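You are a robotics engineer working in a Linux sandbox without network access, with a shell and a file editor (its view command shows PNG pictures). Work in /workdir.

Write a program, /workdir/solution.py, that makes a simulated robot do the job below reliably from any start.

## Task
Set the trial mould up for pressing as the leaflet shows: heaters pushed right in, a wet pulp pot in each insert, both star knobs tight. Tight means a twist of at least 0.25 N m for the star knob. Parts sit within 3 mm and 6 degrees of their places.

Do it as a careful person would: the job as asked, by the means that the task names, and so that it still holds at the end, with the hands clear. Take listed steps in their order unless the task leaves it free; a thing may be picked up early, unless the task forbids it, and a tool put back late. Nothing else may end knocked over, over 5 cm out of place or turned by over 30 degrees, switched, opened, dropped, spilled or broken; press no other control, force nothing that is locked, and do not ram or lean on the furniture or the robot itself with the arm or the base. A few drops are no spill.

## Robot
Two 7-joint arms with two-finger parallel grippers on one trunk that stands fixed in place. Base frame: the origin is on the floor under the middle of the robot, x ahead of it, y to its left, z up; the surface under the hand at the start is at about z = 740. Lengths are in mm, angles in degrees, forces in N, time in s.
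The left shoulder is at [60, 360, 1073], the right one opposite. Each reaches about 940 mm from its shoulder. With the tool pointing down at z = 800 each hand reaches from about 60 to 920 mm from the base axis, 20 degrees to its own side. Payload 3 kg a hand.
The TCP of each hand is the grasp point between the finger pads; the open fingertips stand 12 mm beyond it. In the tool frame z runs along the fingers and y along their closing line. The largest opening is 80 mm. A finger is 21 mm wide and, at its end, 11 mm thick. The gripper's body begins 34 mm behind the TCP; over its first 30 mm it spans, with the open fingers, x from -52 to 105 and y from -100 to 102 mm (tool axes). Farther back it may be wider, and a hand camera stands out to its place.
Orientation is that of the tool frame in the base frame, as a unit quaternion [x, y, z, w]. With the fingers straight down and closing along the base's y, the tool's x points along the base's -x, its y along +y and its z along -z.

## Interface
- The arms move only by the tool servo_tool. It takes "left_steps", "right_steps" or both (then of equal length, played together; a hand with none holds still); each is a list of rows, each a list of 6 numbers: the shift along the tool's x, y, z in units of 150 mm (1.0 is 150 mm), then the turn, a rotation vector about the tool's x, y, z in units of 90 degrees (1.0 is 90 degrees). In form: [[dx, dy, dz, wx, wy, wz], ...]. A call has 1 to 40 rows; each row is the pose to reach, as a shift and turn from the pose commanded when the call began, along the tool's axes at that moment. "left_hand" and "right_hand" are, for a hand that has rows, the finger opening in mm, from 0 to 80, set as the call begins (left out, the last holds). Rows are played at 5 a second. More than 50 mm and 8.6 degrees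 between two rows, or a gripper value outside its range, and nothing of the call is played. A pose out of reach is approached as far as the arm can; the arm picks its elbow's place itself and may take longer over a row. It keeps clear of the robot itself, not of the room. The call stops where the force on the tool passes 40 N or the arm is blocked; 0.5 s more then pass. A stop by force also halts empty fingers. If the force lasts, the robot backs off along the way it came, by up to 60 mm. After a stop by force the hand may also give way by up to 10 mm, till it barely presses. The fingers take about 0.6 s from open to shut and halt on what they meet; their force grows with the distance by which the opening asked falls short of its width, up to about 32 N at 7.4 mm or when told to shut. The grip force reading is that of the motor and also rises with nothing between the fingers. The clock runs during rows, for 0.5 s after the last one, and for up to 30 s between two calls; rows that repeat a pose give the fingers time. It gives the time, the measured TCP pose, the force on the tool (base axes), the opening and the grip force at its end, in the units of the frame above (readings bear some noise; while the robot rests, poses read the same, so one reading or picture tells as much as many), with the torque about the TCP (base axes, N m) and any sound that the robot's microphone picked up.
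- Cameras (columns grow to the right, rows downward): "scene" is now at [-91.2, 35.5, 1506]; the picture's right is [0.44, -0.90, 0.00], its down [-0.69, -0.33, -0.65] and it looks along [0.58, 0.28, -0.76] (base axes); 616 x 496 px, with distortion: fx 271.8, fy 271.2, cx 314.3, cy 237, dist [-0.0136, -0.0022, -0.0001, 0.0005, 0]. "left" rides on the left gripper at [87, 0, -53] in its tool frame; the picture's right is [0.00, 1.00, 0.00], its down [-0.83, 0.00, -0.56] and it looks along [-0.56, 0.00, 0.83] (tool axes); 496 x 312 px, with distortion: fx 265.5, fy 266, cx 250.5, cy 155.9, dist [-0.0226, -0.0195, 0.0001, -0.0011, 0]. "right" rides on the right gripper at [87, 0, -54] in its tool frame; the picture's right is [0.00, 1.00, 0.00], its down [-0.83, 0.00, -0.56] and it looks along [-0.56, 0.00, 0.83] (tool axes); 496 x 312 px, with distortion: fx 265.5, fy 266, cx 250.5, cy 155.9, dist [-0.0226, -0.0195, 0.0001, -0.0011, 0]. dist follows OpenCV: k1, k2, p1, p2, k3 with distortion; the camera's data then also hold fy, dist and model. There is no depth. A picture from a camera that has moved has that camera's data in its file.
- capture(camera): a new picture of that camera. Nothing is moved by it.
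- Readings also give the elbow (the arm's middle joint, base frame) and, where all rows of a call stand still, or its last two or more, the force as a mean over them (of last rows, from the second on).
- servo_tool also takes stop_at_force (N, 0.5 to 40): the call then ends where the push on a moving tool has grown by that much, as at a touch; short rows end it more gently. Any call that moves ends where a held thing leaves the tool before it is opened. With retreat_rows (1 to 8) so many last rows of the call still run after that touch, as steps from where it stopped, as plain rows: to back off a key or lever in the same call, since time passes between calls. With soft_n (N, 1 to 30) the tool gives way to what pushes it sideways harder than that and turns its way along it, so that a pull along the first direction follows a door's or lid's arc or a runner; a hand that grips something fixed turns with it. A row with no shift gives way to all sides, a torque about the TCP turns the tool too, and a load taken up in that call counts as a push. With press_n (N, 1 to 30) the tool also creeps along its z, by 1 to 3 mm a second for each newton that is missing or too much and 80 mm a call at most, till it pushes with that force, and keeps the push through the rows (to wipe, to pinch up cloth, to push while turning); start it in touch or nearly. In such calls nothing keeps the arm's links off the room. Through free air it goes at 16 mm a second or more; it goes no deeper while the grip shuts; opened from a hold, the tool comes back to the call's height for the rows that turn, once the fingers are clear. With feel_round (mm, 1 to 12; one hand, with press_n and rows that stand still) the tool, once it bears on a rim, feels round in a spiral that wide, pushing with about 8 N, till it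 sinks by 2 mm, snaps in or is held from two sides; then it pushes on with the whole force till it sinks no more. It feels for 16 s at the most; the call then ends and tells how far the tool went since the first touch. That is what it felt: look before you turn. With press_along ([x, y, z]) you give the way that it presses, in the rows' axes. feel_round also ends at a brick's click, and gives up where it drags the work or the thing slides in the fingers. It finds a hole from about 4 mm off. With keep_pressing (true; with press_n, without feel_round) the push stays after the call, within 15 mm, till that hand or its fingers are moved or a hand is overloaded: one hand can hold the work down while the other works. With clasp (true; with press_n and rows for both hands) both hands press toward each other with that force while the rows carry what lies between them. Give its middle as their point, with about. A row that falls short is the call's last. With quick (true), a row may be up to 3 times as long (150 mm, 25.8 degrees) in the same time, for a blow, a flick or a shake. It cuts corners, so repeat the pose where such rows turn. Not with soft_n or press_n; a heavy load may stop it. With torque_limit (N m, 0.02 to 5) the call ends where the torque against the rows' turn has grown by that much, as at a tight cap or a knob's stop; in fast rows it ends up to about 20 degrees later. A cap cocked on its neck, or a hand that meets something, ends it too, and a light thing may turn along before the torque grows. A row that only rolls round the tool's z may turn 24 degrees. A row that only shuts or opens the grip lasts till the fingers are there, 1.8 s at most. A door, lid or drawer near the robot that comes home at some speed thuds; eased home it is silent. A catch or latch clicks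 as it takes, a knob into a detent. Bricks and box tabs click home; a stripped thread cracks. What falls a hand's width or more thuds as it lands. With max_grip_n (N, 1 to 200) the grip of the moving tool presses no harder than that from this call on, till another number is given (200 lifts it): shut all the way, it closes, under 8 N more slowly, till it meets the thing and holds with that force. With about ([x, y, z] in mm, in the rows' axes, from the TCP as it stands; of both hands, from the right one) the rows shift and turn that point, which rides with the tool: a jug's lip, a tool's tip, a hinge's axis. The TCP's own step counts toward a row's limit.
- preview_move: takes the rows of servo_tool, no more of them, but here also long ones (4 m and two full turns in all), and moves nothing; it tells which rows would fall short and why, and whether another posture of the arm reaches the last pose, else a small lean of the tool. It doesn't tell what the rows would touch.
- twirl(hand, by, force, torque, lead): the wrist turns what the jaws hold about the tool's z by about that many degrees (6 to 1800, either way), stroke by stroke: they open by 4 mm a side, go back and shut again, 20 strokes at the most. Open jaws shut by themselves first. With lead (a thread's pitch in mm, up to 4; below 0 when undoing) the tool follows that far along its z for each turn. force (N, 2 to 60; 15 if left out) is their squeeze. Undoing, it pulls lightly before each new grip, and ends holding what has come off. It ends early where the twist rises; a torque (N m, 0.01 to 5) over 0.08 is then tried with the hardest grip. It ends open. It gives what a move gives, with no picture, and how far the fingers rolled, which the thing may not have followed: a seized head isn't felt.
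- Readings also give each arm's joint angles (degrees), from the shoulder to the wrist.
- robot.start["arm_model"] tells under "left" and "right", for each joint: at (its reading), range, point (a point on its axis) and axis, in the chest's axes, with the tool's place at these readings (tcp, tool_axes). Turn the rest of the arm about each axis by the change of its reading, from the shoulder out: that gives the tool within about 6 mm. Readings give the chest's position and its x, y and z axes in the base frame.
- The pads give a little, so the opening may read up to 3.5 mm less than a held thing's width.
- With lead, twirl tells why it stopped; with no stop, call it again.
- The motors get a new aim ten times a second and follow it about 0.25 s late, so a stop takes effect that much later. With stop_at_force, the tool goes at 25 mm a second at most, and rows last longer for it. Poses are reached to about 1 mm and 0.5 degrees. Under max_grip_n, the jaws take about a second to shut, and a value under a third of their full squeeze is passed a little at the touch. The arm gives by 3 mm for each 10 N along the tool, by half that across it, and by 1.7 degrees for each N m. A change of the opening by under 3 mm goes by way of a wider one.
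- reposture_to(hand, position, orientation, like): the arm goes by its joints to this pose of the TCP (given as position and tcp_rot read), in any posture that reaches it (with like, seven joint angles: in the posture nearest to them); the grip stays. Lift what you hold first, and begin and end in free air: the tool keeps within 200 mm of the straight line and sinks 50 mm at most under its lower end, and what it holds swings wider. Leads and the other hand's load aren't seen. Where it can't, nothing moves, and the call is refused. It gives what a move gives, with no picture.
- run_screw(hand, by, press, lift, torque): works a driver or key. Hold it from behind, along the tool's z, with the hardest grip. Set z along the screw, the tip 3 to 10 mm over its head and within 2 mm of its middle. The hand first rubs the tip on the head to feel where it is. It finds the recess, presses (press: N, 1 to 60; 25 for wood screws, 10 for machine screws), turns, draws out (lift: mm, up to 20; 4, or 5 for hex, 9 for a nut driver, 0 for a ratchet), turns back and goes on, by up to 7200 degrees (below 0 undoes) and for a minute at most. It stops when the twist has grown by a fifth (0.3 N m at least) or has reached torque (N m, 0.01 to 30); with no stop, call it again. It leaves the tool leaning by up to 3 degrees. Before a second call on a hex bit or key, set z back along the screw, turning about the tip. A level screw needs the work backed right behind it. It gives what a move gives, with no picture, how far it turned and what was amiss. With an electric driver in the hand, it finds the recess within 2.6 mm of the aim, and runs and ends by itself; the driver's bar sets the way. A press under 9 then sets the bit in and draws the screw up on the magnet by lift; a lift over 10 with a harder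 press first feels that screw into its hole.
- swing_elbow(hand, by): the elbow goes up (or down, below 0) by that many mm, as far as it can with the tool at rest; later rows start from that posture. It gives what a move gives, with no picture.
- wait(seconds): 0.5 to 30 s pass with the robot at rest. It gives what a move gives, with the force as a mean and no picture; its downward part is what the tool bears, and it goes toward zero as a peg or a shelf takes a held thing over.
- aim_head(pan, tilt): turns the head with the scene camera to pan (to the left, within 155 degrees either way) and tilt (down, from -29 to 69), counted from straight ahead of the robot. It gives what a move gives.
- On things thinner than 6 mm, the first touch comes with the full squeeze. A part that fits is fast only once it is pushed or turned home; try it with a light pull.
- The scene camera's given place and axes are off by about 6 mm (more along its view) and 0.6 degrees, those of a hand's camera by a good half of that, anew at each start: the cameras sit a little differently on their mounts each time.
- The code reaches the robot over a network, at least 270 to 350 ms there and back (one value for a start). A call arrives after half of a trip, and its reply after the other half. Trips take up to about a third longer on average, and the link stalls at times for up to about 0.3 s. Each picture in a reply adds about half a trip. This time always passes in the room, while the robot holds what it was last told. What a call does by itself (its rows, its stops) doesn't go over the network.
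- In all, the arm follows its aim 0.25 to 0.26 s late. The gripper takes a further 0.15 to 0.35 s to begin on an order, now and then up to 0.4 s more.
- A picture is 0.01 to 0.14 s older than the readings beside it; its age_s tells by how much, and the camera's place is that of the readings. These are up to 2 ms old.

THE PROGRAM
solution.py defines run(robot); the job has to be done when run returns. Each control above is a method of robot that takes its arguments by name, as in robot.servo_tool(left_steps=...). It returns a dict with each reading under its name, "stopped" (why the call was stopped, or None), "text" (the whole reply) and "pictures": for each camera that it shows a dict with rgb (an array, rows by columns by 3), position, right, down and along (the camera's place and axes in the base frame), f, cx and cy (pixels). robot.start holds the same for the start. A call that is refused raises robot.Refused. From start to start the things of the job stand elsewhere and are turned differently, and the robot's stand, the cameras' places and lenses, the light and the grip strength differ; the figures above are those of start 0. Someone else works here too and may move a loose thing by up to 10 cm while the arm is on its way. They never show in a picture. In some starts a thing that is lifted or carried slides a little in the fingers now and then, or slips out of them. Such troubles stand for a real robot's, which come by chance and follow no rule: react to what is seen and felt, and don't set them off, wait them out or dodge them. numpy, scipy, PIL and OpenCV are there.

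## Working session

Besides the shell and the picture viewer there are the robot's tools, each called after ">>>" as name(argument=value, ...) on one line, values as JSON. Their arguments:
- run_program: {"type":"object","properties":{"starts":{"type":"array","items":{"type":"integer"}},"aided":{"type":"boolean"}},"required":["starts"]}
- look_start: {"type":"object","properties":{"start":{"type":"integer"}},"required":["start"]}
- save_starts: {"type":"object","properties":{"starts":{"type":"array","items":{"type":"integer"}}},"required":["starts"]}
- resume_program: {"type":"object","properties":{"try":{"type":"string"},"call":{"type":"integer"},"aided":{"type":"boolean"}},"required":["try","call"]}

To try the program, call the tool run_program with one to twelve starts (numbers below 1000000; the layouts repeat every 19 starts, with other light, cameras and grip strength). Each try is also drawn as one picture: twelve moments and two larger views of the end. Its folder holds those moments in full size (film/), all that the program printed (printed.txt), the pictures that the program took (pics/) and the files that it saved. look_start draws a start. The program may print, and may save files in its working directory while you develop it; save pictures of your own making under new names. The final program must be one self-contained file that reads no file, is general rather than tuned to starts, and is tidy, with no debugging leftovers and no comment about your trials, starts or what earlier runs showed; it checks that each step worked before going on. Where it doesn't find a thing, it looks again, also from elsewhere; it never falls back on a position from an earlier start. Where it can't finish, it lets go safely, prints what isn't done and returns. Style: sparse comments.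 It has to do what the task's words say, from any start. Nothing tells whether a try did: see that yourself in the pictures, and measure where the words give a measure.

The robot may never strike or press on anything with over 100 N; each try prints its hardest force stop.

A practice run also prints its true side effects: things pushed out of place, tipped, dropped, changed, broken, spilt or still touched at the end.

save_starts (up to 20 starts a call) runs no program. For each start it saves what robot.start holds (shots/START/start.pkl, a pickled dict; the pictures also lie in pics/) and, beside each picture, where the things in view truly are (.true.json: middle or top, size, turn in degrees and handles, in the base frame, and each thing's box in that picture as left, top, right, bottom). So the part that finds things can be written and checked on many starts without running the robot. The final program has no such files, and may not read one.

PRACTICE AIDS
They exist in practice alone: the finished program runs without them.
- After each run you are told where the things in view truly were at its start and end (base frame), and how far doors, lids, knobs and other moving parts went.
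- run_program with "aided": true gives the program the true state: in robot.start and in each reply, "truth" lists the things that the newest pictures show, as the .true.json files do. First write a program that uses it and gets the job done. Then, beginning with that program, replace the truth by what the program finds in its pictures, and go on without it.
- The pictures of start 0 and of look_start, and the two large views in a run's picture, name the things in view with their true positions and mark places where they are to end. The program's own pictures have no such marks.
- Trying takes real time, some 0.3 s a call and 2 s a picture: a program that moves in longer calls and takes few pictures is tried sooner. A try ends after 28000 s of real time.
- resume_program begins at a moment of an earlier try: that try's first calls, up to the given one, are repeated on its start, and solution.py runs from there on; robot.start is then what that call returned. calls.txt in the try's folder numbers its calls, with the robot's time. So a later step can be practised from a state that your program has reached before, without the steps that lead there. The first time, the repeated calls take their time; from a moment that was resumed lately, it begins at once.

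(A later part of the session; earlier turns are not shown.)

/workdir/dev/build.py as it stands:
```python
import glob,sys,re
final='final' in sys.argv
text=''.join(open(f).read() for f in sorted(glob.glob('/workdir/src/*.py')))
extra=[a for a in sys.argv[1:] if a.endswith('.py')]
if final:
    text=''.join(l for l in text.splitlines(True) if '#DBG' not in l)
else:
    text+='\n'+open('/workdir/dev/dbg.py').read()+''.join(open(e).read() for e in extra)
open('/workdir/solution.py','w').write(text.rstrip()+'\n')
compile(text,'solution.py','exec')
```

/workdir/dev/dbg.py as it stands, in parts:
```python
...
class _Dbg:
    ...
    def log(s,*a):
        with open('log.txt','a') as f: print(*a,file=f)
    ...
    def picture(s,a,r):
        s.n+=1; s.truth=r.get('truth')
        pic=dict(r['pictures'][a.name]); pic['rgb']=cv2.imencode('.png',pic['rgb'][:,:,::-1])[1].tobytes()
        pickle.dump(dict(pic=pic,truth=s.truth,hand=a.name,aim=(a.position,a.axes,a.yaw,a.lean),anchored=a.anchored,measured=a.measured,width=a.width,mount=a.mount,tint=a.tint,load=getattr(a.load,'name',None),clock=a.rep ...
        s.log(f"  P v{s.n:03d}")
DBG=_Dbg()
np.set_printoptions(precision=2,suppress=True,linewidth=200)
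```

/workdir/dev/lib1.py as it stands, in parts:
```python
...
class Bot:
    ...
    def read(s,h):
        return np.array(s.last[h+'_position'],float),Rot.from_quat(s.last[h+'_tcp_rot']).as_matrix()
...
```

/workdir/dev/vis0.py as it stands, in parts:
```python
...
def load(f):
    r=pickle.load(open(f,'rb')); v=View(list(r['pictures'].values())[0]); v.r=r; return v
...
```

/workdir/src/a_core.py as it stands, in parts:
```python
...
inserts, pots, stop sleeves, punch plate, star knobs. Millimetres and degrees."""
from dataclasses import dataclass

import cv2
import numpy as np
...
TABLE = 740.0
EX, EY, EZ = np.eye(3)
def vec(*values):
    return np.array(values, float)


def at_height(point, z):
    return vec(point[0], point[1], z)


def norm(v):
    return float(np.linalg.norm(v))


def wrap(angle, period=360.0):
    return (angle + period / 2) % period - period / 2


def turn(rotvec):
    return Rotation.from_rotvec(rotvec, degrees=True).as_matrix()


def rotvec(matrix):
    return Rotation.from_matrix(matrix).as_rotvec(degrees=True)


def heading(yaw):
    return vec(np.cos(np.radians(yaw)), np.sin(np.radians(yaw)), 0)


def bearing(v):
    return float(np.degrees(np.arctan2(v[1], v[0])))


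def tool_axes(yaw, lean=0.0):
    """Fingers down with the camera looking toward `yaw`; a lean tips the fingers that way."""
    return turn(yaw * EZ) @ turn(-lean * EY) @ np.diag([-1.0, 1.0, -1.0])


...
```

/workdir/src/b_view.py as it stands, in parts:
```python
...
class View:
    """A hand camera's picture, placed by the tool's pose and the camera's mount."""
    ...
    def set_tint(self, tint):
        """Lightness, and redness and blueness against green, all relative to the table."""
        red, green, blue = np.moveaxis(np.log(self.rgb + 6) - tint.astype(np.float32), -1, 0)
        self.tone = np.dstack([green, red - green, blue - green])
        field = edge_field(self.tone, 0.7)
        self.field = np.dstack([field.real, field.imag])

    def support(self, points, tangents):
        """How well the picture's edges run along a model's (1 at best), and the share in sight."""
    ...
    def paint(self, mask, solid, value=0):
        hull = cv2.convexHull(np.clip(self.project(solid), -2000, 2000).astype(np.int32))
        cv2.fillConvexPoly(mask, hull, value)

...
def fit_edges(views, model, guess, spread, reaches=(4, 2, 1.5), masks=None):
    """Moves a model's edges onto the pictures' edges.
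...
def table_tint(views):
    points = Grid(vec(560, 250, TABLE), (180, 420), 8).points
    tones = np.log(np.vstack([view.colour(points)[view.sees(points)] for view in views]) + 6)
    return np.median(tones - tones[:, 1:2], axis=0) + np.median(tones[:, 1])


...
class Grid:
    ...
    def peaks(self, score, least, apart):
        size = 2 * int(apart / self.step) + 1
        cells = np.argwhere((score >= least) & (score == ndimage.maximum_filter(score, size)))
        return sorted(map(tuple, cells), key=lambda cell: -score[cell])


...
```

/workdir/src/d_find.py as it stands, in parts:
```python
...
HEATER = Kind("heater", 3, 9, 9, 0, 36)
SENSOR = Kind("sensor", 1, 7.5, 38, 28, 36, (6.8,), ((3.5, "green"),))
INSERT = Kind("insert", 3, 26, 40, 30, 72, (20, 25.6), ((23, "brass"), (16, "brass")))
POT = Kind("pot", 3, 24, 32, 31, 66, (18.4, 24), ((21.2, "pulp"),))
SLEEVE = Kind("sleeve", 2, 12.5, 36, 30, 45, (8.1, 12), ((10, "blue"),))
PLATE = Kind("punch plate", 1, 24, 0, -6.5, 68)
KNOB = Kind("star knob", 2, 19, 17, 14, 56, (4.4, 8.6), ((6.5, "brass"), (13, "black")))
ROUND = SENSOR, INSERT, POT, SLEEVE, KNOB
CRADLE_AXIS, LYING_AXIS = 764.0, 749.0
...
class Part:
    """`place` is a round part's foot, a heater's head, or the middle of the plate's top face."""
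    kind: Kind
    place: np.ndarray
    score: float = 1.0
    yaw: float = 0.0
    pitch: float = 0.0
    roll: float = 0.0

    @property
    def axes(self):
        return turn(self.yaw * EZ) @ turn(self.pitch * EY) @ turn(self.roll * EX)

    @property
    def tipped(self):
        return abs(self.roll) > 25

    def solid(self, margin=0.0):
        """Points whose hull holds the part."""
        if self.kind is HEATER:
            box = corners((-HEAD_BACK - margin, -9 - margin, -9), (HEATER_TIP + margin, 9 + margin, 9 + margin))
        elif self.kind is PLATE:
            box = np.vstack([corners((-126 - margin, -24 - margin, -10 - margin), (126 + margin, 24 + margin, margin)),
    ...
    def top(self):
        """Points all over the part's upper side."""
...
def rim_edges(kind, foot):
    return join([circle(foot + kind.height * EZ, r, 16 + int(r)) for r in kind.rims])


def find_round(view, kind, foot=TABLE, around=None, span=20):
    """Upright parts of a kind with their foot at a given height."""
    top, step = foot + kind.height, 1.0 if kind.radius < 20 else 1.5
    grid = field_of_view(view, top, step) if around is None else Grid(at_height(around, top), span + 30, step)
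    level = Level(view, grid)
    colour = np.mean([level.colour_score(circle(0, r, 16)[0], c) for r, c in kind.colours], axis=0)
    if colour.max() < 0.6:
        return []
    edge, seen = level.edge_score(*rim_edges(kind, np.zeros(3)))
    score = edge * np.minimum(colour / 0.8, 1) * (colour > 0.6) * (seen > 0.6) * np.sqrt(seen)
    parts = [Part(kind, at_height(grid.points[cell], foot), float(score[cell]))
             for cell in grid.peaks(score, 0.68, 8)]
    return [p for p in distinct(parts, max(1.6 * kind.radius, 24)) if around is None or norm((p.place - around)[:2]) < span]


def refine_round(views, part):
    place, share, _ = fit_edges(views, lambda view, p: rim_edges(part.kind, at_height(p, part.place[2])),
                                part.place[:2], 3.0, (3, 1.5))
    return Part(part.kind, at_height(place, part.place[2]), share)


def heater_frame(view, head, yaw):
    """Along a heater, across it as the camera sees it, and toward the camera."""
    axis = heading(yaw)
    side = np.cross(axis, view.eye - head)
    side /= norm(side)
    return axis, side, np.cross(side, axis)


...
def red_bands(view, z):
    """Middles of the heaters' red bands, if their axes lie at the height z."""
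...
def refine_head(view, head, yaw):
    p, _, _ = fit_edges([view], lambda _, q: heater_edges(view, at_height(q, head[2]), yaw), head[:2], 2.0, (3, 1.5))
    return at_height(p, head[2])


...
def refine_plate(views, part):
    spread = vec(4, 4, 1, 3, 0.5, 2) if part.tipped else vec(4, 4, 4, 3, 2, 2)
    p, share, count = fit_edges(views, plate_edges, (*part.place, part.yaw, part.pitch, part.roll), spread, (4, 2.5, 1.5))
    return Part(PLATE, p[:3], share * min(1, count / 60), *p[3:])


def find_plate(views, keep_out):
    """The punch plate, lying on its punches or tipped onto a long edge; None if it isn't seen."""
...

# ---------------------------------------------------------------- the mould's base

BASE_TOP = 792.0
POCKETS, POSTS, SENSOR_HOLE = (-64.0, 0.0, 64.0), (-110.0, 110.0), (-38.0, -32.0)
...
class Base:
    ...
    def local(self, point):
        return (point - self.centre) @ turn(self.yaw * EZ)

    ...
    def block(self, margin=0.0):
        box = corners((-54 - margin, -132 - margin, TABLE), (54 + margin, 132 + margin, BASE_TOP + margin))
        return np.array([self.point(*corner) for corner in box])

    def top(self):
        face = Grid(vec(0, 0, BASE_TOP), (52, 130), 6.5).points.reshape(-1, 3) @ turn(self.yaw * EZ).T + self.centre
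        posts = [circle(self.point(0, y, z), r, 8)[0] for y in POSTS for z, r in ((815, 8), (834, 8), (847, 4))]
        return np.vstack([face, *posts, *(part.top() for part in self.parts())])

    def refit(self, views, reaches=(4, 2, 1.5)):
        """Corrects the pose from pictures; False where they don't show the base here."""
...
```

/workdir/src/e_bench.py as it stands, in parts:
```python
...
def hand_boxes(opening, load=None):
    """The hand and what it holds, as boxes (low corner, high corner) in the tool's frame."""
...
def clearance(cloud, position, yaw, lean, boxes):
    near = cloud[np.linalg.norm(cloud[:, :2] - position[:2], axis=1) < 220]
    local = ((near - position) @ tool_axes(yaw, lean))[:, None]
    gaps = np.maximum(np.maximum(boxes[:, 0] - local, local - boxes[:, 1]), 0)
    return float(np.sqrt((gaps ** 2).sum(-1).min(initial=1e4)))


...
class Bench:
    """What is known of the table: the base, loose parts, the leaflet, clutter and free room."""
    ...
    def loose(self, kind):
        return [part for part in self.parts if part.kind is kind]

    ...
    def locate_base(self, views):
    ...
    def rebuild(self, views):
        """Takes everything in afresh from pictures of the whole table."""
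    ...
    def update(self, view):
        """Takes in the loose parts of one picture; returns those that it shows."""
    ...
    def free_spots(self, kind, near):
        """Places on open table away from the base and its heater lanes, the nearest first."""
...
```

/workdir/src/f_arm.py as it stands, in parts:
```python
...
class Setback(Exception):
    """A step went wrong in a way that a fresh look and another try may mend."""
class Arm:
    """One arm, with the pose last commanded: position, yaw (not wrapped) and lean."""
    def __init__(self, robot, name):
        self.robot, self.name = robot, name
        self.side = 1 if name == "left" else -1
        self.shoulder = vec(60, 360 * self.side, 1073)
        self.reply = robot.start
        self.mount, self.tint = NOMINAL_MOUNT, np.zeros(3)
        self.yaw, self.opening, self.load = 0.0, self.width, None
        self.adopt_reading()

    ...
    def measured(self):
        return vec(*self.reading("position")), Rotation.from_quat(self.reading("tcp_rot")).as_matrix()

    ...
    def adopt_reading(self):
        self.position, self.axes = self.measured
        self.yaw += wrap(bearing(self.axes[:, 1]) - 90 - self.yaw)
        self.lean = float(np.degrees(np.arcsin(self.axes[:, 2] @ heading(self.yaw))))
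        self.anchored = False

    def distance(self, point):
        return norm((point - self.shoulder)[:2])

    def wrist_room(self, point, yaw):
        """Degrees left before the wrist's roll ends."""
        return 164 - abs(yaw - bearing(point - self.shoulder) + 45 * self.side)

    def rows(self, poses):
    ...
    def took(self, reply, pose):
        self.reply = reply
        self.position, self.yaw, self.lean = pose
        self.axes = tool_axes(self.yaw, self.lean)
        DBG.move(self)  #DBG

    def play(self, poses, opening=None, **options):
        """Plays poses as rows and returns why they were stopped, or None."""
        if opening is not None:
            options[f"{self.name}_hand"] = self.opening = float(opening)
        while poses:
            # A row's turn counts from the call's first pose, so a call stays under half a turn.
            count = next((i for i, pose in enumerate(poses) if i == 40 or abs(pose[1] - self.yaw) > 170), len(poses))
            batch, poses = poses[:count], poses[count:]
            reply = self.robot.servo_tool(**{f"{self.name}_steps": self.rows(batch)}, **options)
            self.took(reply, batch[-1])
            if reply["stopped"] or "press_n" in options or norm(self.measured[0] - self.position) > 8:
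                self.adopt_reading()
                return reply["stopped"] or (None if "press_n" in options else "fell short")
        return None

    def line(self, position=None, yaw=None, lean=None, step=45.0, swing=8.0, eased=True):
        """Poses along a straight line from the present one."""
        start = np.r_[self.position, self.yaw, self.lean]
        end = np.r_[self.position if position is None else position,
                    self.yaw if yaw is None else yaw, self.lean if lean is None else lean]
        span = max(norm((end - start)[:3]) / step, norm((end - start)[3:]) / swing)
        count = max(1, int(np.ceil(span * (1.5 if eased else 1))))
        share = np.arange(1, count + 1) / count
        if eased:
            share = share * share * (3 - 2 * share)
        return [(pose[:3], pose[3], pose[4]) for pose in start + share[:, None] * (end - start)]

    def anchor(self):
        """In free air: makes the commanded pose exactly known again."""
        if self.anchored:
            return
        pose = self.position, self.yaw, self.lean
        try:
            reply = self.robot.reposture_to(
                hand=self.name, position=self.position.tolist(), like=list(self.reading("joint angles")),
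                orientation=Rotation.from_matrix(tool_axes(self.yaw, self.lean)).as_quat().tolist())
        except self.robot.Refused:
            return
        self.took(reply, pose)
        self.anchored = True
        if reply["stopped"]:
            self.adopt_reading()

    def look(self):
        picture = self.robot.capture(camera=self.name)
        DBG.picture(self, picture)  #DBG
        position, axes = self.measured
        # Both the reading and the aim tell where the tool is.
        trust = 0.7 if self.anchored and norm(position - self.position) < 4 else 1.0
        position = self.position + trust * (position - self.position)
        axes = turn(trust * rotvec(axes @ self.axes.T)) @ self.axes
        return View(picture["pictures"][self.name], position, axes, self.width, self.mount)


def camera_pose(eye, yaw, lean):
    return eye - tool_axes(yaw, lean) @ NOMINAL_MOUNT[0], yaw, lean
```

```bash
cd /workdir && python3 - <<'E'
import re
p='src/f_arm.py'; s=open(p).read()
s=s.replace('''    def distance(self, point):
        return norm((point - self.shoulder)[:2])

    def wrist_room(self, point, yaw):
        """Degrees left before the wrist's roll ends."""
        return 164 - abs(yaw - bearing(point - self.shoulder) + 45 * self.side)
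''','''    def spare_reach(self, point, yaw=0.0, lean=0.0):
        fingers = tool_axes(yaw, lean)[:, 2]
        flange = point - 210 * fingers - self.shoulder
        outward = flange - (flange @ fingers) * fingers
        return 700 - norm(flange - 88 * outward / norm(outward))

    def middle_yaw(self, point):
        """The yaw in the middle of the wrist's roll."""
        return bearing(point - self.shoulder) - 45 * self.side
''')
s=s.replace('''    @property
    def width(self):''','''    @property
    def pose(self):
        return self.position, self.yaw, self.lean

    @property
    def width(self):''')
a=s.index('    def play('); b=s.index('    def line(')
s=s[:a]+'''    def play(self, poses, opening=None, **options):
        """Plays poses as rows and returns why they were stopped, or None."""
        if opening is not None and abs(opening - self.width) > 2:
            options[f"{self.name}_hand"] = float(opening)
        while poses:
            # A row's turn counts from the call's first pose, so a call stays under half a turn.
            count = next((i for i, pose in enumerate(poses) if i == 40 or abs(pose[1] - self.yaw) > 170), len(poses))
            batch, poses = poses[:count], poses[count:]
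            reply = self.robot.servo_tool(**{f"{self.name}_steps": self.rows(batch)}, **options)
            self.took(reply, batch[-1])
            options.pop(f"{self.name}_hand", None)
            if reply["stopped"] or "press_n" in options:
                self.adopt_reading()
                self.check_load()
                return reply["stopped"]
        self.check_load()
        if norm(self.measured[0] - self.position) > 9:
            self.adopt_reading()
            return "fell short"
        return None

    def check_load(self):
        if self.load and self.width < 2 * self.load.radius - 9:
            kind, self.load = self.load, None
            raise Setback(f"the {kind.name} slipped from the fingers")

    def move(self, poses, opening=None, **options):
        stopped = self.play(poses, opening, **options)
        if stopped:
            raise Setback(f"the {self.name} arm stopped: {stopped}")

    def touch(self, position, force, step=4.0):
        """Goes toward a position; True if the hand met something on the way."""
        return bool(self.play(self.line(position, step=step, eased=False), stop_at_force=force))

    def grip(self, kind):
        self.play([self.pose] * 4, 0, max_grip_n=8 if kind is POT else 200)
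        if not -7 < self.width - 2 * kind.radius < 3:
            self.play([self.pose] * 2, kind.opening)
            raise Setback(f"the fingers missed the {kind.name}")
        self.load = kind

    def release(self):
        opening, self.load = min(self.load.opening, 66), None
        self.play([self.pose] * 3, opening)

    def rise(self, z):
        self.move(self.line(at_height(self.position, max(z, self.position[2])), step=30))

'''+s[b:]
s=s.replace("self.yaw, self.opening, self.load = 0.0, self.width, None","self.yaw, self.load = 0.0, None")
s=s.replace("        pose = self.position, self.yaw, self.lean\n        try:","        pose = self.pose\n        try:")
s=s.replace('''        return View(picture["pictures"][self.name], position, axes, self.width, self.mount)
''','''        view = View(picture["pictures"][self.name], position, axes, self.width, self.mount)
        view.set_tint(self.tint)
        return view
''')
open(p,'w').write(s)

p='src/d_find.py'; s=open(p).read()
s=s.replace("def find_round(view, kind, foot=TABLE, around=None, span=20):","def find_round(view, kind, foot=TABLE, around=None, span=20, least=0.68):")
s=s.replace("grid.peaks(score, 0.68, 8)","grid.peaks(score, least, 8)")
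s=s.replace('''def heater_frame(''','''def find_held(view, part):
    """A round part in the fingers, where it may have slid from its expected place."""
    shifts = [view.tool @ vec(x, 0, z) for x in np.arange(-6, 6.1, 0.75) for z in np.arange(-4, 14.1, 0.75)]
    start = max(shifts, key=lambda shift: view.support(*rim_edges(part.kind, part.place + shift))[0] - 0.008 * norm(shift))
    place, share, _ = fit_edges([view], lambda _, p: rim_edges(part.kind, p), part.place + start, 1.0, (2.5, 1.5))
    return Part(part.kind, place, share)


def heater_frame(''')
s=s.replace('''# ---------------------------------------------------------------- the mould's base
''','''def misplacement(view, part):
    """How far from its place a picture shows a part; infinite if it isn't seen near there."""
    if part.kind is HEATER:
        places = [band + 6.4 * heading(part.yaw) for band in red_bands(view, part.place[2])]
        places = [refine_head(view, place, part.yaw) for place in places if norm(place - part.place) < 60]
    elif part.kind is PLATE:
        plate = refine_plate([view], part)
        places = [plate.place] * (plate.score > 0.6 and norm(rotvec(plate.axes @ part.axes.T)) < 4)
    else:
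        places = [refine_round([view], found).place
                  for found in find_round(view, part.kind, part.place[2], part.place, least=0.5)]
    DBG.log("misplaced", part.kind.name, [place - part.place for place in places])  #DBG
    return min((norm(place - part.place) for place in places), default=np.inf)


# ---------------------------------------------------------------- the mould's base
''')
open(p,'w').write(s)
E
cat > src/g_job.py <<'E'
# ---------------------------------------------------------------- the job

STEPS = ([(HEATER, (-63.0, y, 764.0)) for y in POCKETS] + [(SENSOR, (*SENSOR_HOLE, 781.0))]
         + [(INSERT, (0.0, y, 780.0)) for y in POCKETS] + [(POT, (0.0, y, 794.0)) for y in POCKETS]
         + [(SLEEVE, (0.0, y, BASE_TOP)) for y in POSTS] + [(PLATE, (0.0, 0.0, 838.0))]
         + [(KNOB, (0.0, y, 838.0)) for y in POSTS])
# The right camera's x, y, z, the lean and the opening; the left one goes 600 mm beside it.
SURVEY = ((350, -250, 1070, -34, 80), (470, -250, 1070, -24, 20), (580, -250, 1100, -14, 80),
          (580, 50, 1100, -14, 20), (470, 50, 1070, -24, 80), (350, 50, 1070, -34, 20))
PARKED = {"left": vec(392, 650, 980), "right": vec(400, -500, 980)}
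LANE_START = -142.0


@dataclass
class Grasp:
    cost: float
    arm: Arm
    part: Part
    yaw: float
    lean: float
    room: float


class Job:
    def __init__(self, robot):
        self.robot, self.bench = robot, Bench()
        self.arms = Arm(robot, "left"), Arm(robot, "right")
        self.calibrated = False

    @property
    def base(self):
        return self.bench.base

    # ---- moving and looking

    def travel(self, arm, position, yaw, lean=0.0, opening=None):
        """Up, across over everything, and down to a pose."""
        arm.anchor()
        boxes = hand_boxes(max(arm.width, opening or 0), arm.load)
        route = self.bench.route(np.r_[arm.pose], np.r_[position, yaw, lean], boxes)
        across = [(pose[:3], *pose[3:]) for pose in route]
        lift, drop = route[0, 2] - arm.position[2], route[-1, 2] - position[2]
        up = arm.line(route[0, :3], step=25) if lift > 1 else []
        down = [(at_height(position, z), yaw, lean) for z in np.linspace(route[-1, 2], position[2], int(drop / 22) + 2)]
        arm.move(up + across + down, opening)

    def park(self, arm):
        if norm(arm.position - PARKED[arm.name]) > 20:
            self.travel(arm, PARKED[arm.name], 0.0)

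    def engage(self, arm):
        for other in self.arms:
            if other is not arm:
                self.park(other)
        return arm

    def survey(self):
        for arm in self.arms:
            arm.anchor()
            if self.base:
                self.park(arm)
        views = {arm: [] for arm in self.arms}
        for x, y, z, lean, opening in SURVEY:
            goals = [camera_pose(vec(x, y + 300 * (arm.side + 1), z), 0.0, lean) for arm in self.arms]
            paths = [arm.line(*goal) for arm, goal in zip(self.arms, goals)]
            count = max(4, *map(len, paths)) + 2
            rows = {f"{arm.name}_steps": arm.rows((path + path[-1:] * count)[:count]) for arm, path in zip(self.arms, paths)}
            reply = self.robot.servo_tool(left_hand=opening, right_hand=opening, **rows)
            for arm, goal in zip(self.arms, goals):
                arm.took(reply, goal)
                if reply["stopped"]:
                    arm.adopt_reading()
                views[arm].append(arm.look())
        if not self.calibrated:
            self.calibrate(views)
        views = sum(views.values(), [])
        if not self.bench.locate_base(views):
            raise Setback("the mould's base isn't seen")
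        self.bench.rebuild(views)
        DBG.bench(self.bench)  #DBG

    def calibrate(self, views):
        mounts = {arm: calibrate(views[arm]) for arm in self.arms}
        if not all(mounts.values()):
            raise Setback("the fingers aren't seen clearly")
        for arm, mount in mounts.items():
            for view in views[arm]:
                view.place(mount)
            arm.mount, arm.tint = mount, table_tint(views[arm])
            for view in views[arm]:
                view.set_tint(arm.tint)
        self.calibrated = True

    def work_yaw(self, arm, kind):
        return self.base.yaw - 90 * arm.side * (kind is not HEATER)

    def inspect(self, arm, kind, seat):
        """Looks at the base afresh and tells how far a part is from its seat."""
        x, y, _ = seat
        spot = (-75, y / 2, 895) if kind is HEATER else (0, y + 35 * arm.side, 915)
        self.travel(arm, self.base.point(*spot), self.work_yaw(arm, kind), opening=80)
        view = arm.look()
        self.base.fitted.append((kind, seat))
        found, part = self.bench.locate_base([view]), self.base.parts()[-1]
        self.base.fitted.pop()
        if not found:
            raise Setback("the mould's base isn't seen")
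        return misplacement(view, part)

    # ---- fetching

    def best_grasp(self, parts, goal=None):
        """The roomiest way to take one of the parts, with an arm that also reaches the goal if one does."""
        options = []
        for part in parts:
            kind = part.kind
            point, boxes = part.place + kind.grip * EZ, hand_boxes(kind.opening)
            cloud = self.bench.cloud(part, clutter=kind in ROUND)
            yaws = np.arange(0, 360, 10) if kind in ROUND else part.yaw + vec(0, 180)[:1 + (kind is PLATE)]
            for arm, lean in product(self.arms, (0.0, 12.0)):
                middle = arm.middle_yaw(point)
                direct = goal is None or lean == 0 and arm.spare_reach(goal) > 10
                for yaw in middle + wrap(yaws - middle):
                    spare = arm.spare_reach(point, yaw, lean)
                    if spare < 0 or abs(yaw - middle) > 152:
                        continue
                    room = clearance(cloud, point, yaw, lean, boxes)
                    cost = (300 * (room < 3) + 4 * max(0, 14 - room) + 60 * (not direct) + lean + max(0, 40 - spare) / 4
                            + abs(yaw - self.work_yaw(arm, kind)) / 30 + max(0, abs(yaw - middle) - 120) / 4
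                            + norm(point - arm.position) / 150)
                    options.append(Grasp(cost, arm, part, float(yaw), lean, room))
        if not options:
            raise Setback("a part is out of reach")
        return min(options, key=lambda grasp: grasp.cost)

    def sight(self, arm, part):
        """The part as a close look shows it."""
        view = arm.look()
        shown = self.bench.update(view)
        if part.kind is PLATE:
            plate = refine_plate([view], part)
            plate = plate if plate.score > 0.6 else find_plate([view], [self.base.block(3)])
            shown += [plate] * bool(plate)
        shown = [other for other in shown if other.kind is part.kind]
        if not shown:
            raise Setback(f"the {part.kind.name} isn't where it was")
        seen = min(shown, key=lambda other: norm(other.place - part.place))
        if part.kind in ROUND:
            seen.place = refine_round([view], seen).place
        elif part.kind is PLATE:
            self.bench.parts = [other for other in self.bench.parts if other.kind is not PLATE] + [seen]
        DBG.log("sight", part.kind.name, seen.place, seen.place - part.place, seen.score, seen.yaw, seen.pitch, seen.roll)  #DBG
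        return seen

    def pick(self, parts, goal=None):
        """Takes up one of the parts; returns the arm that holds it."""
        for _ in range(4):
            grasp = self.best_grasp(parts, goal)
            DBG.log("grasp", grasp.arm.name, grasp.part.kind.name, grasp.part.place, grasp.yaw, grasp.lean, grasp.room)  #DBG
            arm, kind, yaw = self.engage(grasp.arm), grasp.part.kind, grasp.yaw
            if grasp.part.tipped:
                raise Setback("the punch plate lies on its edge")
            above = grasp.part.place + (kind.grip + (70 if kind is PLATE else 48)) * EZ
            self.travel(arm, above, yaw, grasp.lean, kind.opening)
            part = self.sight(arm, grasp.part)
            parts = [part]
            point, twist = part.place + kind.grip * EZ, wrap(part.yaw - grasp.part.yaw, 180 if kind is PLATE else 360)
            room = clearance(self.bench.cloud(part, kind in ROUND), point, yaw + twist, grasp.lean, hand_boxes(kind.opening))
            if norm(part.place - grasp.part.place) > 10 or abs(twist) > 8 or room < min(grasp.room - 3, 5):
                continue
            arm.move(arm.line(at_height(point, arm.position[2] - 8), yaw + twist, step=10))
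            if arm.touch(point, 6, step=5):
                raise Setback(f"the fingers met something over the {kind.name}")
            arm.grip(kind)
            self.bench.parts.remove(part)
            arm.hold = (part.place - arm.best_position()) @ arm.axes
            arm.look()  #DBG
            return arm
        raise Setback(f"the {parts[0].kind.name} keeps moving")

    def set_down(self, arm, next_arm=None):
        """Puts what the arm holds on free table, within reach of the arm that is to take it next."""
        kind, near = arm.load, at_height(arm.position, TABLE)
        z = {HEATER: LYING_AXIS, PLATE: 782.0}.get(kind, TABLE) + kind.grip
        cloud, boxes = self.bench.cloud(), hand_boxes(kind.opening, kind)
        for spot in self.bench.free_spots(kind, near):
            spot = at_height(spot, z)
            middle = arm.middle_yaw(spot)
            yaw = np.clip(arm.yaw, middle - 120, middle + 120)
            if (all(25 < user.spare_reach(spot) < 460 for user in (arm, next_arm or self.arms[0]))
                    and clearance(cloud, spot, yaw, arm.lean, boxes) > 22):
                break
        else:
            raise Setback("there is no free room on the table")
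        self.travel(arm, spot + 18 * EZ, yaw, arm.lean)
        arm.touch(spot - 6 * EZ, 3, step=3)
        place = at_height(arm.position + arm.axes @ arm.hold, z - kind.grip)
        arm.release()
        self.bench.parts.append(Part(kind, place, yaw=yaw * (kind not in ROUND)))
        arm.rise(z + 48)

    def fetch(self, kind, seat):
        """Takes up a part with an arm that reaches its seat, passing it on by way of the table if need be."""
        goal = self.base.point(*seat) + 40 * EZ
        parts = self.bench.loose(kind)
        for _ in range(3):
            if not parts:
                raise Setback(f"no {kind.name} is seen")
            arm = self.pick(parts, goal)
            if abs(arm.lean) < 5 and arm.spare_reach(goal) > 10:
                return arm
            self.set_down(arm, max(self.arms, key=lambda other: other.spare_reach(goal)))
            parts = self.bench.parts[-1:]
        raise Setback(f"the {kind.name} can't be brought to its seat")

    def clear_lane(self, y):
        boxes = hand_boxes(HEATER.opening, HEATER)
        lane = [self.base.point(x, y, 764) for x in np.linspace(LANE_START, -75, 8)]
        for _ in range(6):
            blocking = [part for part in self.bench.parts if part.kind is not HEATER
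                        and min(clearance(part.top(), point, self.base.yaw, 0, boxes) for point in lane) < 10]
            if not blocking:
                return
            self.set_down(self.pick(blocking))
        raise Setback("the way to the heater bores isn't clear")

    # ---- fitting

    def fit_heater(self, seat):
        _, y, z = seat
        self.clear_lane(y)
        arm = self.fetch(HEATER, seat)
        yaw = self.base.yaw

        def at(x, dy=0.0, dz=0.0):
            return self.base.point(x, y + dy, z + dz) - tool_axes(yaw) @ (arm.hold * vec(1, 0, 1))

        self.travel(arm, at(LANE_START, dz=45), yaw)
        arm.look()  #DBG
        if arm.touch(at(LANE_START), 5, step=5):
            raise Setback("the heater met something before the base")
        arm.settle()
        for dy, dz in ((0, 0), (0, 3), (0, -3), (3, 0), (-3, 0), (0, 6), (3, 4), (-3, 4), (3, -3), (-3, -3), (0, 9), (0, -6)):
            if dy or dz:
                arm.move(arm.line(at(LANE_START + 3, dy, dz), step=5))
            if not arm.touch(at(-120, dy, dz), 5, step=3) or self.base.local(arm.position)[0] > -126:
                break
            arm.move(arm.line(arm.position - 6 * heading(yaw), step=6))
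            arm.anchor()
        else:
            raise Setback("the heater doesn't find its bore")
        arm.touch(at(-76), 14, step=5)
        if self.base.local(arm.position)[0] < -100:
            arm.play(arm.line(at(LANE_START), step=5), stop_at_force=20)
            raise Setback("the heater sticks in its bore")
        arm.release()
        self.push_heater(arm, seat, self.base.local(arm.position)[0])
        return arm

    def push_heater(self, arm, seat, head):
        """Pushes a heater home with the shut fingertips."""
        _, y, z = seat
        arm.move(arm.line(self.base.point(head - 32, y, z), self.base.yaw, step=15))
        arm.play([arm.pose] * 3, 0)
        arm.touch(self.base.point(-78, y, z), 22, step=3)
        arm.move(arm.line(arm.position - 14 * heading(arm.yaw), step=10))
        arm.rise(815)

    def present(self, arm, seat):
        """Brings the held part over its seat; returns the TCP's place at which it will be home."""
        kind, yaw = arm.load, self.work_yaw(arm, arm.load)
        self.travel(arm, self.base.point(seat[0], seat[1], 900), yaw)
        view = arm.look()
        expected = Part(kind, view.tcp + view.tool @ arm.hold, yaw=yaw)
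        held = refine_plate([view], expected) if kind is PLATE else find_held(view, expected)
        DBG.log("held", kind.name, arm.hold, (held.place - expected.place) @ view.tool, held.score, held.yaw - yaw, held.pitch, held.roll)  #DBG
        if held.score < 0.5:
            held = expected
        view.paint(view.clear, held.solid(3))
        if kind is not PLATE:
            self.base.refit([view])
        return self.base.point(*seat) - (held.place - view.tcp)

    def lower(self, arm, home, free):
        """Comes down to just above the height from which the part may meet something."""
        arm.move(arm.line(at_height(home, arm.position[2]), step=5) + [(at_height(home, arm.position[2]), arm.yaw, 0.0)])
        arm.move(arm.line(home + (free + 7) * EZ, step=20))
        arm.settle()

    def fit_upright(self, kind, seat):
        arm = self.fetch(kind, seat)
        home = self.present(arm, seat)
        self.lower(arm, home, {SENSOR: 11, INSERT: 12, POT: 26, SLEEVE: 55, PLATE: 27}[kind])
        if kind is POT:
            if not arm.touch(home - 2 * EZ, 3) or arm.position[2] > home[2] + 14:
                raise Setback("the pot doesn't go into its insert")
        else:
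            force = 12 if kind is PLATE else 8
            arm.touch(home - 7 * EZ, force, step=3.5)
            for _ in range(2):
                if arm.position[2] > home[2] + 3.5:
                    arm.play([arm.pose] * 2, press_n=12, feel_round=5)
                    arm.touch(at_height(arm.position, home[2] - 7), force, step=3.5)
            if arm.position[2] > home[2] + 4.5:
                raise Setback(f"the {kind.name} doesn't go home")
        arm.release()
        arm.rise(890)
        return arm

    def fit_knob(self, seat):
        arm = self.fetch(KNOB, seat)
        home = self.present(arm, seat)
        self.lower(arm, home, 9)
        if not arm.touch(home, 4, step=2):
            raise Setback("the star knob doesn't meet its post")
        arm.load = None
        self.tighten(arm)
        return arm

    def tighten(self, arm):
        tight = False
        for _ in range(5):
            reply = self.robot.twirl(hand=arm.name, by=900, force=15, torque=0.4, lead=1.25)
            arm.took(reply, arm.pose)
            arm.adopt_reading()
            tight = "rose to the torque" in (reply["stopped"] or "")
            if tight:
                break
        arm.rise(900)
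        if not tight:
            raise Setback("the star knob doesn't get tight")

    def recover(self):
        for arm in self.arms:
            if self.base and arm.position[2] < 890:
                arm.rise(arm.position[2] + 50)
            if arm.load:
                self.set_down(arm)
        self.survey()

    def complete(self, kind, seat):
        for attempt in range(5):
            try:
                if attempt or not self.base:
                    self.recover()
                if kind is HEATER:
                    arm = self.fit_heater(seat)
                elif kind is KNOB:
                    arm = self.fit_knob(seat)
                else:
                    arm = self.fit_upright(kind, seat)
                if self.inspect(arm, kind, seat) > 3:
                    raise Setback(f"the {kind.name} isn't seen in its seat")
                self.base.fitted.append((kind, seat))
                return None
            except Setback as setback:
                trouble = setback
                DBG.setback(setback)  #DBG
        return trouble

    def leave(self):
        for arm in self.arms:
            if self.base:
                self.park(arm)


def run(robot):
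    job = Job(robot)
    for i, (kind, seat) in enumerate(STEPS):
        DBG.log("STEP", i, kind.name, seat)  #DBG
        trouble = job.complete(kind, seat)
        if trouble:
            print(f"Not done from the {kind.name} on: {trouble}.")
            break
    job.leave()
E
python3 - <<'E'
p='/workdir/src/f_arm.py'; s=open(p).read()
s=s.replace('''    def look(self):
        picture = self.robot.capture(camera=self.name)
        DBG.picture(self, picture)  #DBG
        position, axes = self.measured
        # Both the reading and the aim tell where the tool is.
        trust = 0.7 if self.anchored and norm(position - self.position) < 4 else 1.0
        position = self.position + trust * (position - self.position)
        axes = turn(trust * rotvec(axes @ self.axes.T)) @ self.axes
        view = View(picture["pictures"][self.name], position, axes, self.width, self.mount)
''','''    def best_position(self):
        """Both the reading and the aim tell where the tool is."""
        error = self.measured[0] - self.position
        return self.position + error * (0.7 if self.anchored and norm(error) < 4 else 1.0)

    def settle(self):
        """Takes out a tracking error that is well above the readings' noise."""
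        goal, error = self.position, self.best_position() - self.position
        if norm(error) > 1.3:
            self.move([self.pose] * 2)

    def look(self):
        picture = self.robot.capture(camera=self.name)
        DBG.picture(self, picture)  #DBG
        axes = turn((0.7 if self.anchored else 1.0) * rotvec(self.measured[1] @ self.axes.T)) @ self.axes
        view = View(picture["pictures"][self.name], self.best_position(), axes, self.width, self.mount)
''')
s=s.replace("self.yaw, self.load = 0.0, None","self.yaw, self.load, self.hold = 0.0, None, np.zeros(3)")
open(p,'w').write(s)
p='/workdir/src/a_core.py'; s=open(p).read()
s=s.replace("from dataclasses import dataclass\n","from dataclasses import dataclass\nfrom itertools import product\n")
open(p,'w').write(s)
p='/workdir/dev/dbg.py'; s=open(p).read()
s=s.replace('''        s.log(f"  P v{s.n:03d}")
''','''        s.log(f"  P v{s.n:03d}",*[f"{t['name'][-6:]} {t['centre']} y{t['yaw']:.0f} t{t['tilt']}" for t in (s.truth or []) if norm((vec(*t['centre'])-a.position)[:2])<45])
    def bench(s,b):
        s.log('BENCH',b.base.centre,round(b.base.yaw,1),[(p.kind.name[-6:],p.place.round().tolist(),round(p.yaw),round(p.roll)) for p in b.parts])
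    def setback(s,e):
        s.log('SETBACK',e); print(f"{s.clock:.0f} SB",str(e)[:70])
''')
open(p,'w').write(s)
E
grep -n "settle" -A6 src/f_arm.py; python3 dev/build.py && echo ok
```

```text
142:    def settle(self):
143-        """Takes out a tracking error that is well above the readings' noise."""
144-        goal, error = self.position, self.best_position() - self.position
145-        if norm(error) > 1.3:
146-            self.move([self.pose] * 2)
147-
148-    def look(self):
ok
```

```bash
cd /workdir && python3 - <<'E'
p='src/f_arm.py'; s=open(p).read()
a=s.index('    def settle('); b=s.index('    def look(')
s=s[:a]+s[b:]
s=s.replace('''    def look(self):''','''    def lag(self):
        return self.position - self.best_position()

    def look(self):''')
open(p,'w').write(s)
p='src/g_job.py'; s=open(p).read()
s=s.replace('''        arm.settle()
        for dy, dz''','''        for dy, dz''')
s=s.replace('''        arm.move(arm.line(at_height(home, arm.position[2]), step=5) + [(at_height(home, arm.position[2]), arm.yaw, 0.0)])
        arm.move(arm.line(home + (free + 7) * EZ, step=20))
        arm.settle()
''','''        arm.move(arm.line(home + (free + 9) * EZ, step=20))
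        trim = arm.lag() * vec(1, 1, 0)
        if norm(trim) > 0.8:
            home = home + trim
            arm.move(arm.line(home + (free + 6) * EZ))
        return home
''')
s=s.replace("        self.lower(arm, home, {","        home = self.lower(arm, home, {").replace("        self.lower(arm, home, 9)","        home = self.lower(arm, home, 9)")
open(p,'w').write(s)
E
python3 dev/build.py && echo ok
```

```text
ok
```

>>> run_program(starts=[19,21,22,27], aided=true)

```text
start 19: the program ran to its end; ended at 240 s after 111 calls; force stops 0; side effects: none; picture: runs/021_start19/film.png
truly, at the start (base frame, mm): cartridge heater middle [463.0, 112.0, 764.0], turned -87.0 degrees; cavity insert middle [333.0, 572.0, 760.0], turned 122.0 degrees; wet pulp pot middle [496.0, 511.0, 756.0], turned 90.0 degrees; cartridge heater middle [466.0, 55.0, 764.0], turned -87.0 degrees; cavity insert middle [416.0, 480.0, 760.0], turned -67.0 degrees; wet pulp pot middle [544.0, 593.0, 756.0], turned -66.0 degrees; cartridge heater middle [469.0, -3.0, 764.0], turned -87.0 degrees; cavity insert middle [381.0, 656.0, 760.0], turned -101.0 degrees; wet pulp pot middle [495.0, 688.0, 756.0], turned -79.0 degrees; heat sensor middle [548.0, 97.0, 759.0], turned 91.0 degrees; punch plate middle [697.0, 591.0, 760.0], turned -90.0 degrees; stop sleeve middle [603.0, 134.0, 758.0], turned -39.0 degrees; stop sleeve middle [359.0, 182.0, 758.0], turned -174.0 degrees; star knob middle [748.0, -56.0, 749.0], turned 158.0 degrees; star knob middle [571.0, -83.0, 749.0], turned 114.0 degrees; white sensor block middle [445.0, -110.0, 749.0], turned -90.0 degrees
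truly, at the end (base frame, mm): cartridge heater middle [463.0, 112.0, 764.0], turned -87.0 degrees; cavity insert middle [333.0, 572.0, 760.0], turned 122.0 degrees; wet pulp pot middle [496.0, 511.0, 756.0], turned 90.0 degrees; cartridge heater middle [466.0, 55.0, 764.0], turned -87.0 degrees; cavity insert middle [416.0, 480.0, 760.0], turned -67.0 degrees; wet pulp pot middle [544.0, 593.0, 756.0], turned -66.0 degrees; cartridge heater middle [469.0, -3.0, 764.0], turned -87.0 degrees; cavity insert middle [381.0, 656.0, 760.0], turned -101.0 degrees; wet pulp pot middle [495.0, 688.0, 756.0], turned -79.0 degrees; heat sensor middle [548.0, 97.0, 759.0], turned 91.0 degrees; punch plate middle [697.0, 591.0, 760.0], turned -90.0 degrees; stop sleeve middle [603.0, 134.0, 758.0], turned -39.0 degrees; stop sleeve middle [359.0, 182.0, 758.0], turned -174.0 degrees; star knob middle [748.0, -56.0, 749.0], turned 158.0 degrees; star knob middle [571.0, -83.0, 749.0], turned 114.0 degrees; white plate rest middle [620.0, 600.0, 758.0], turned -90.0 degrees
44 SB the heater isn't where it was
92 SB the heater isn't where it was
138 SB the heater isn't where it was
185 SB the heater isn't where it was
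231 SB the heater isn't where it was
Not done from the heater on: the heater isn't where it was.

start 21: the program ran to its end; ended at 234 s after 111 calls; force stops 0; side effects: none; picture: runs/021_start21/film.png
truly, at the start (base frame, mm): cartridge heater middle [482.0, -78.0, 764.0], turned -96.0 degrees; cavity insert middle [491.0, 305.0, 760.0], turned 119.0 degrees; wet pulp pot middle [465.0, 191.0, 756.0], turned 164.0 degrees; cartridge heater middle [476.0, -135.0, 764.0], turned -96.0 degrees; cavity insert middle [443.0, 507.0, 760.0], turned 170.0 degrees; wet pulp pot middle [569.0, 461.0, 756.0], turned -20.0 degrees; cartridge heater middle [470.0, -193.0, 764.0], turned -96.0 degrees; cavity insert middle [480.0, 597.0, 760.0], turned 169.0 degrees; wet pulp pot middle [601.0, 576.0, 756.0], turned -80.0 degrees; heat sensor middle [733.0, -219.0, 759.0], turned 54.0 degrees; punch plate middle [746.0, 459.0, 763.0], turned 86.0 degrees; stop sleeve middle [459.0, -318.0, 758.0], turned 75.0 degrees; stop sleeve middle [648.0, -73.0, 758.0], turned 118.0 degrees; star knob middle [635.0, -363.0, 749.0], turned -147.0 degrees; star knob middle [766.0, -272.0, 749.0], turned -149.0 degrees; white sensor block middle [495.0, -260.0, 749.0], turned -90.0 degrees
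truly, at the end (base frame, mm): cartridge heater middle [482.0, -78.0, 764.0], turned -96.0 degrees; cavity insert middle [491.0, 305.0, 760.0], turned 119.0 degrees; wet pulp pot middle [465.0, 191.0, 756.0], turned 164.0 degrees; cartridge heater middle [476.0, -135.0, 764.0], turned -96.0 degrees; cavity insert middle [443.0, 507.0, 760.0], turned 170.0 degrees; wet pulp pot middle [569.0, 461.0, 756.0], turned -20.0 degrees; cartridge heater middle [470.0, -193.0, 764.0], turned -96.0 degrees; cavity insert middle [480.0, 597.0, 760.0], turned 169.0 degrees; wet pulp pot middle [601.0, 576.0, 756.0], turned -80.0 degrees; heat sensor middle [733.0, -219.0, 759.0], turned 54.0 degrees; punch plate middle [746.0, 459.0, 763.0], turned 86.0 degrees; stop sleeve middle [459.0, -318.0, 758.0], turned 75.0 degrees; stop sleeve middle [648.0, -73.0, 758.0], turned 118.0 degrees; star knob middle [635.0, -363.0, 749.0], turned -147.0 degrees; star knob middle [766.0, -272.0, 749.0], turned -149.0 degrees; white sensor block middle [495.0, -260.0, 749.0], turned -90.0 degrees
44 SB the heater isn't where it was
90 SB the heater isn't where it was
136 SB the heater isn't where it was
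182 SB the heater isn't where it was
227 SB the heater isn't where it was
Not done from the heater on: the heater isn't where it was.

start 22: the program ran to its end; ended at 242 s after 111 calls; force stops 0; side effects: none; picture: runs/021_start22/film.png
truly, at the start (base frame, mm): cartridge heater middle [483.0, -67.0, 764.0], turned -78.0 degrees; cavity insert middle [481.0, 272.0, 760.0], turned -104.0 degrees; wet pulp pot middle [582.0, 384.0, 756.0], turned -113.0 degrees; cartridge heater middle [495.0, -124.0, 764.0], turned -78.0 degrees; cavity insert middle [446.0, 394.0, 760.0], turned -72.0 degrees; wet pulp pot middle [559.0, 462.0, 756.0], turned -91.0 degrees; cartridge heater middle [507.0, -180.0, 764.0], turned -78.0 degrees; cavity insert middle [421.0, 474.0, 760.0], turned -80.0 degrees; wet pulp pot middle [547.0, 538.0, 756.0], turned -68.0 degrees; heat sensor middle [743.0, -175.0, 759.0], turned 164.0 degrees; punch plate middle [640.0, 647.0, 760.0], turned -10.0 degrees; stop sleeve middle [519.0, 13.0, 758.0], turned -99.0 degrees; stop sleeve middle [393.0, -63.0, 758.0], turned -131.0 degrees; star knob middle [625.0, -294.0, 749.0], turned -106.0 degrees; star knob middle [671.0, -103.0, 749.0], turned -169.0 degrees; mould base middle [605.0, 150.0, 794.0], turned -90.0 degrees
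truly, at the end (base frame, mm): cartridge heater middle [483.0, -67.0, 764.0], turned -78.0 degrees; cavity insert middle [481.0, 272.0, 760.0], turned -104.0 degrees; wet pulp pot middle [582.0, 384.0, 756.0], turned -113.0 degrees; cartridge heater middle [495.0, -124.0, 764.0], turned -78.0 degrees; cavity insert middle [446.0, 394.0, 760.0], turned -72.0 degrees; wet pulp pot middle [559.0, 462.0, 756.0], turned -91.0 degrees; cartridge heater middle [507.0, -180.0, 764.0], turned -78.0 degrees; cavity insert middle [421.0, 474.0, 760.0], turned -80.0 degrees; wet pulp pot middle [547.0, 538.0, 756.0], turned -68.0 degrees; heat sensor middle [743.0, -175.0, 759.0], turned 164.0 degrees; punch plate middle [640.0, 647.0, 760.0], turned -10.0 degrees; stop sleeve middle [519.0, 13.0, 758.0], turned -99.0 degrees; stop sleeve middle [393.0, -63.0, 758.0], turned -131.0 degrees; star knob middle [625.0, -294.0, 749.0], turned -106.0 degrees; star knob middle [671.0, -103.0, 749.0], turned -169.0 degrees; white sensor block middle [495.0, -260.0, 749.0], turned -90.0 degrees
46 SB the heater isn't where it was
95 SB the heater isn't where it was
142 SB the heater isn't where it was
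190 SB the heater isn't where it was
235 SB the heater isn't where it was
Not done from the heater on: the heater isn't where it was.

start 27: the program ran to its end; ended at 228 s after 111 calls; force stops 0; side effects: none; picture: runs/021_start27/film.png
truly, at the start (base frame, mm): cartridge heater middle [395.0, -107.0, 764.0], turned -89.0 degrees; cavity insert middle [354.0, 228.0, 760.0], turned 20.0 degrees; wet pulp pot middle [486.0, 284.0, 756.0], turned 177.0 degrees; cartridge heater middle [396.0, -165.0, 764.0], turned -89.0 degrees; cavity insert middle [323.0, 374.0, 760.0], turned 86.0 degrees; wet pulp pot middle [396.0, 370.0, 756.0], turned -96.0 degrees; cartridge heater middle [397.0, -223.0, 764.0], turned -89.0 degrees; cavity insert middle [392.0, 568.0, 760.0], turned -122.0 degrees; wet pulp pot middle [393.0, 453.0, 756.0], turned -107.0 degrees; heat sensor middle [482.0, -229.0, 759.0], turned -40.0 degrees; punch plate middle [614.0, 397.0, 763.0], turned -70.0 degrees; stop sleeve middle [543.0, -73.0, 758.0], turned -59.0 degrees; stop sleeve middle [360.0, 118.0, 758.0], turned -41.0 degrees; star knob middle [533.0, -320.0, 749.0], turned -107.0 degrees; star knob middle [620.0, -208.0, 749.0], turned 94.0 degrees; mould base middle [505.0, 100.0, 794.0], turned -90.0 degrees
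truly, at the end (base frame, mm): cartridge heater middle [395.0, -107.0, 764.0], turned -89.0 degrees; cavity insert middle [354.0, 228.0, 760.0], turned 20.0 degrees; wet pulp pot middle [486.0, 284.0, 756.0], turned 177.0 degrees; cartridge heater middle [396.0, -165.0, 764.0], turned -89.0 degrees; cavity insert middle [323.0, 374.0, 760.0], turned 86.0 degrees; wet pulp pot middle [396.0, 370.0, 756.0], turned -96.0 degrees; cartridge heater middle [397.0, -223.0, 764.0], turned -89.0 degrees; cavity insert middle [392.0, 568.0, 760.0], turned -122.0 degrees; wet pulp pot middle [393.0, 453.0, 756.0], turned -107.0 degrees; heat sensor middle [482.0, -229.0, 759.0], turned -40.0 degrees; punch plate middle [614.0, 397.0, 763.0], turned -70.0 degrees; stop sleeve middle [543.0, -73.0, 758.0], turned -59.0 degrees; stop sleeve middle [360.0, 118.0, 758.0], turned -41.0 degrees; star knob middle [533.0, -320.0, 749.0], turned -107.0 degrees; star knob middle [620.0, -208.0, 749.0], turned 94.0 degrees; white sensor block middle [395.0, -310.0, 749.0], turned -90.0 degrees
45 SB the heater isn't where it was
88 SB the heater isn't where it was
133 SB the heater isn't where it was
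177 SB the heater isn't where it was
223 SB the heater isn't where it was
Not done from the heater on: the heater isn't where it was.
```

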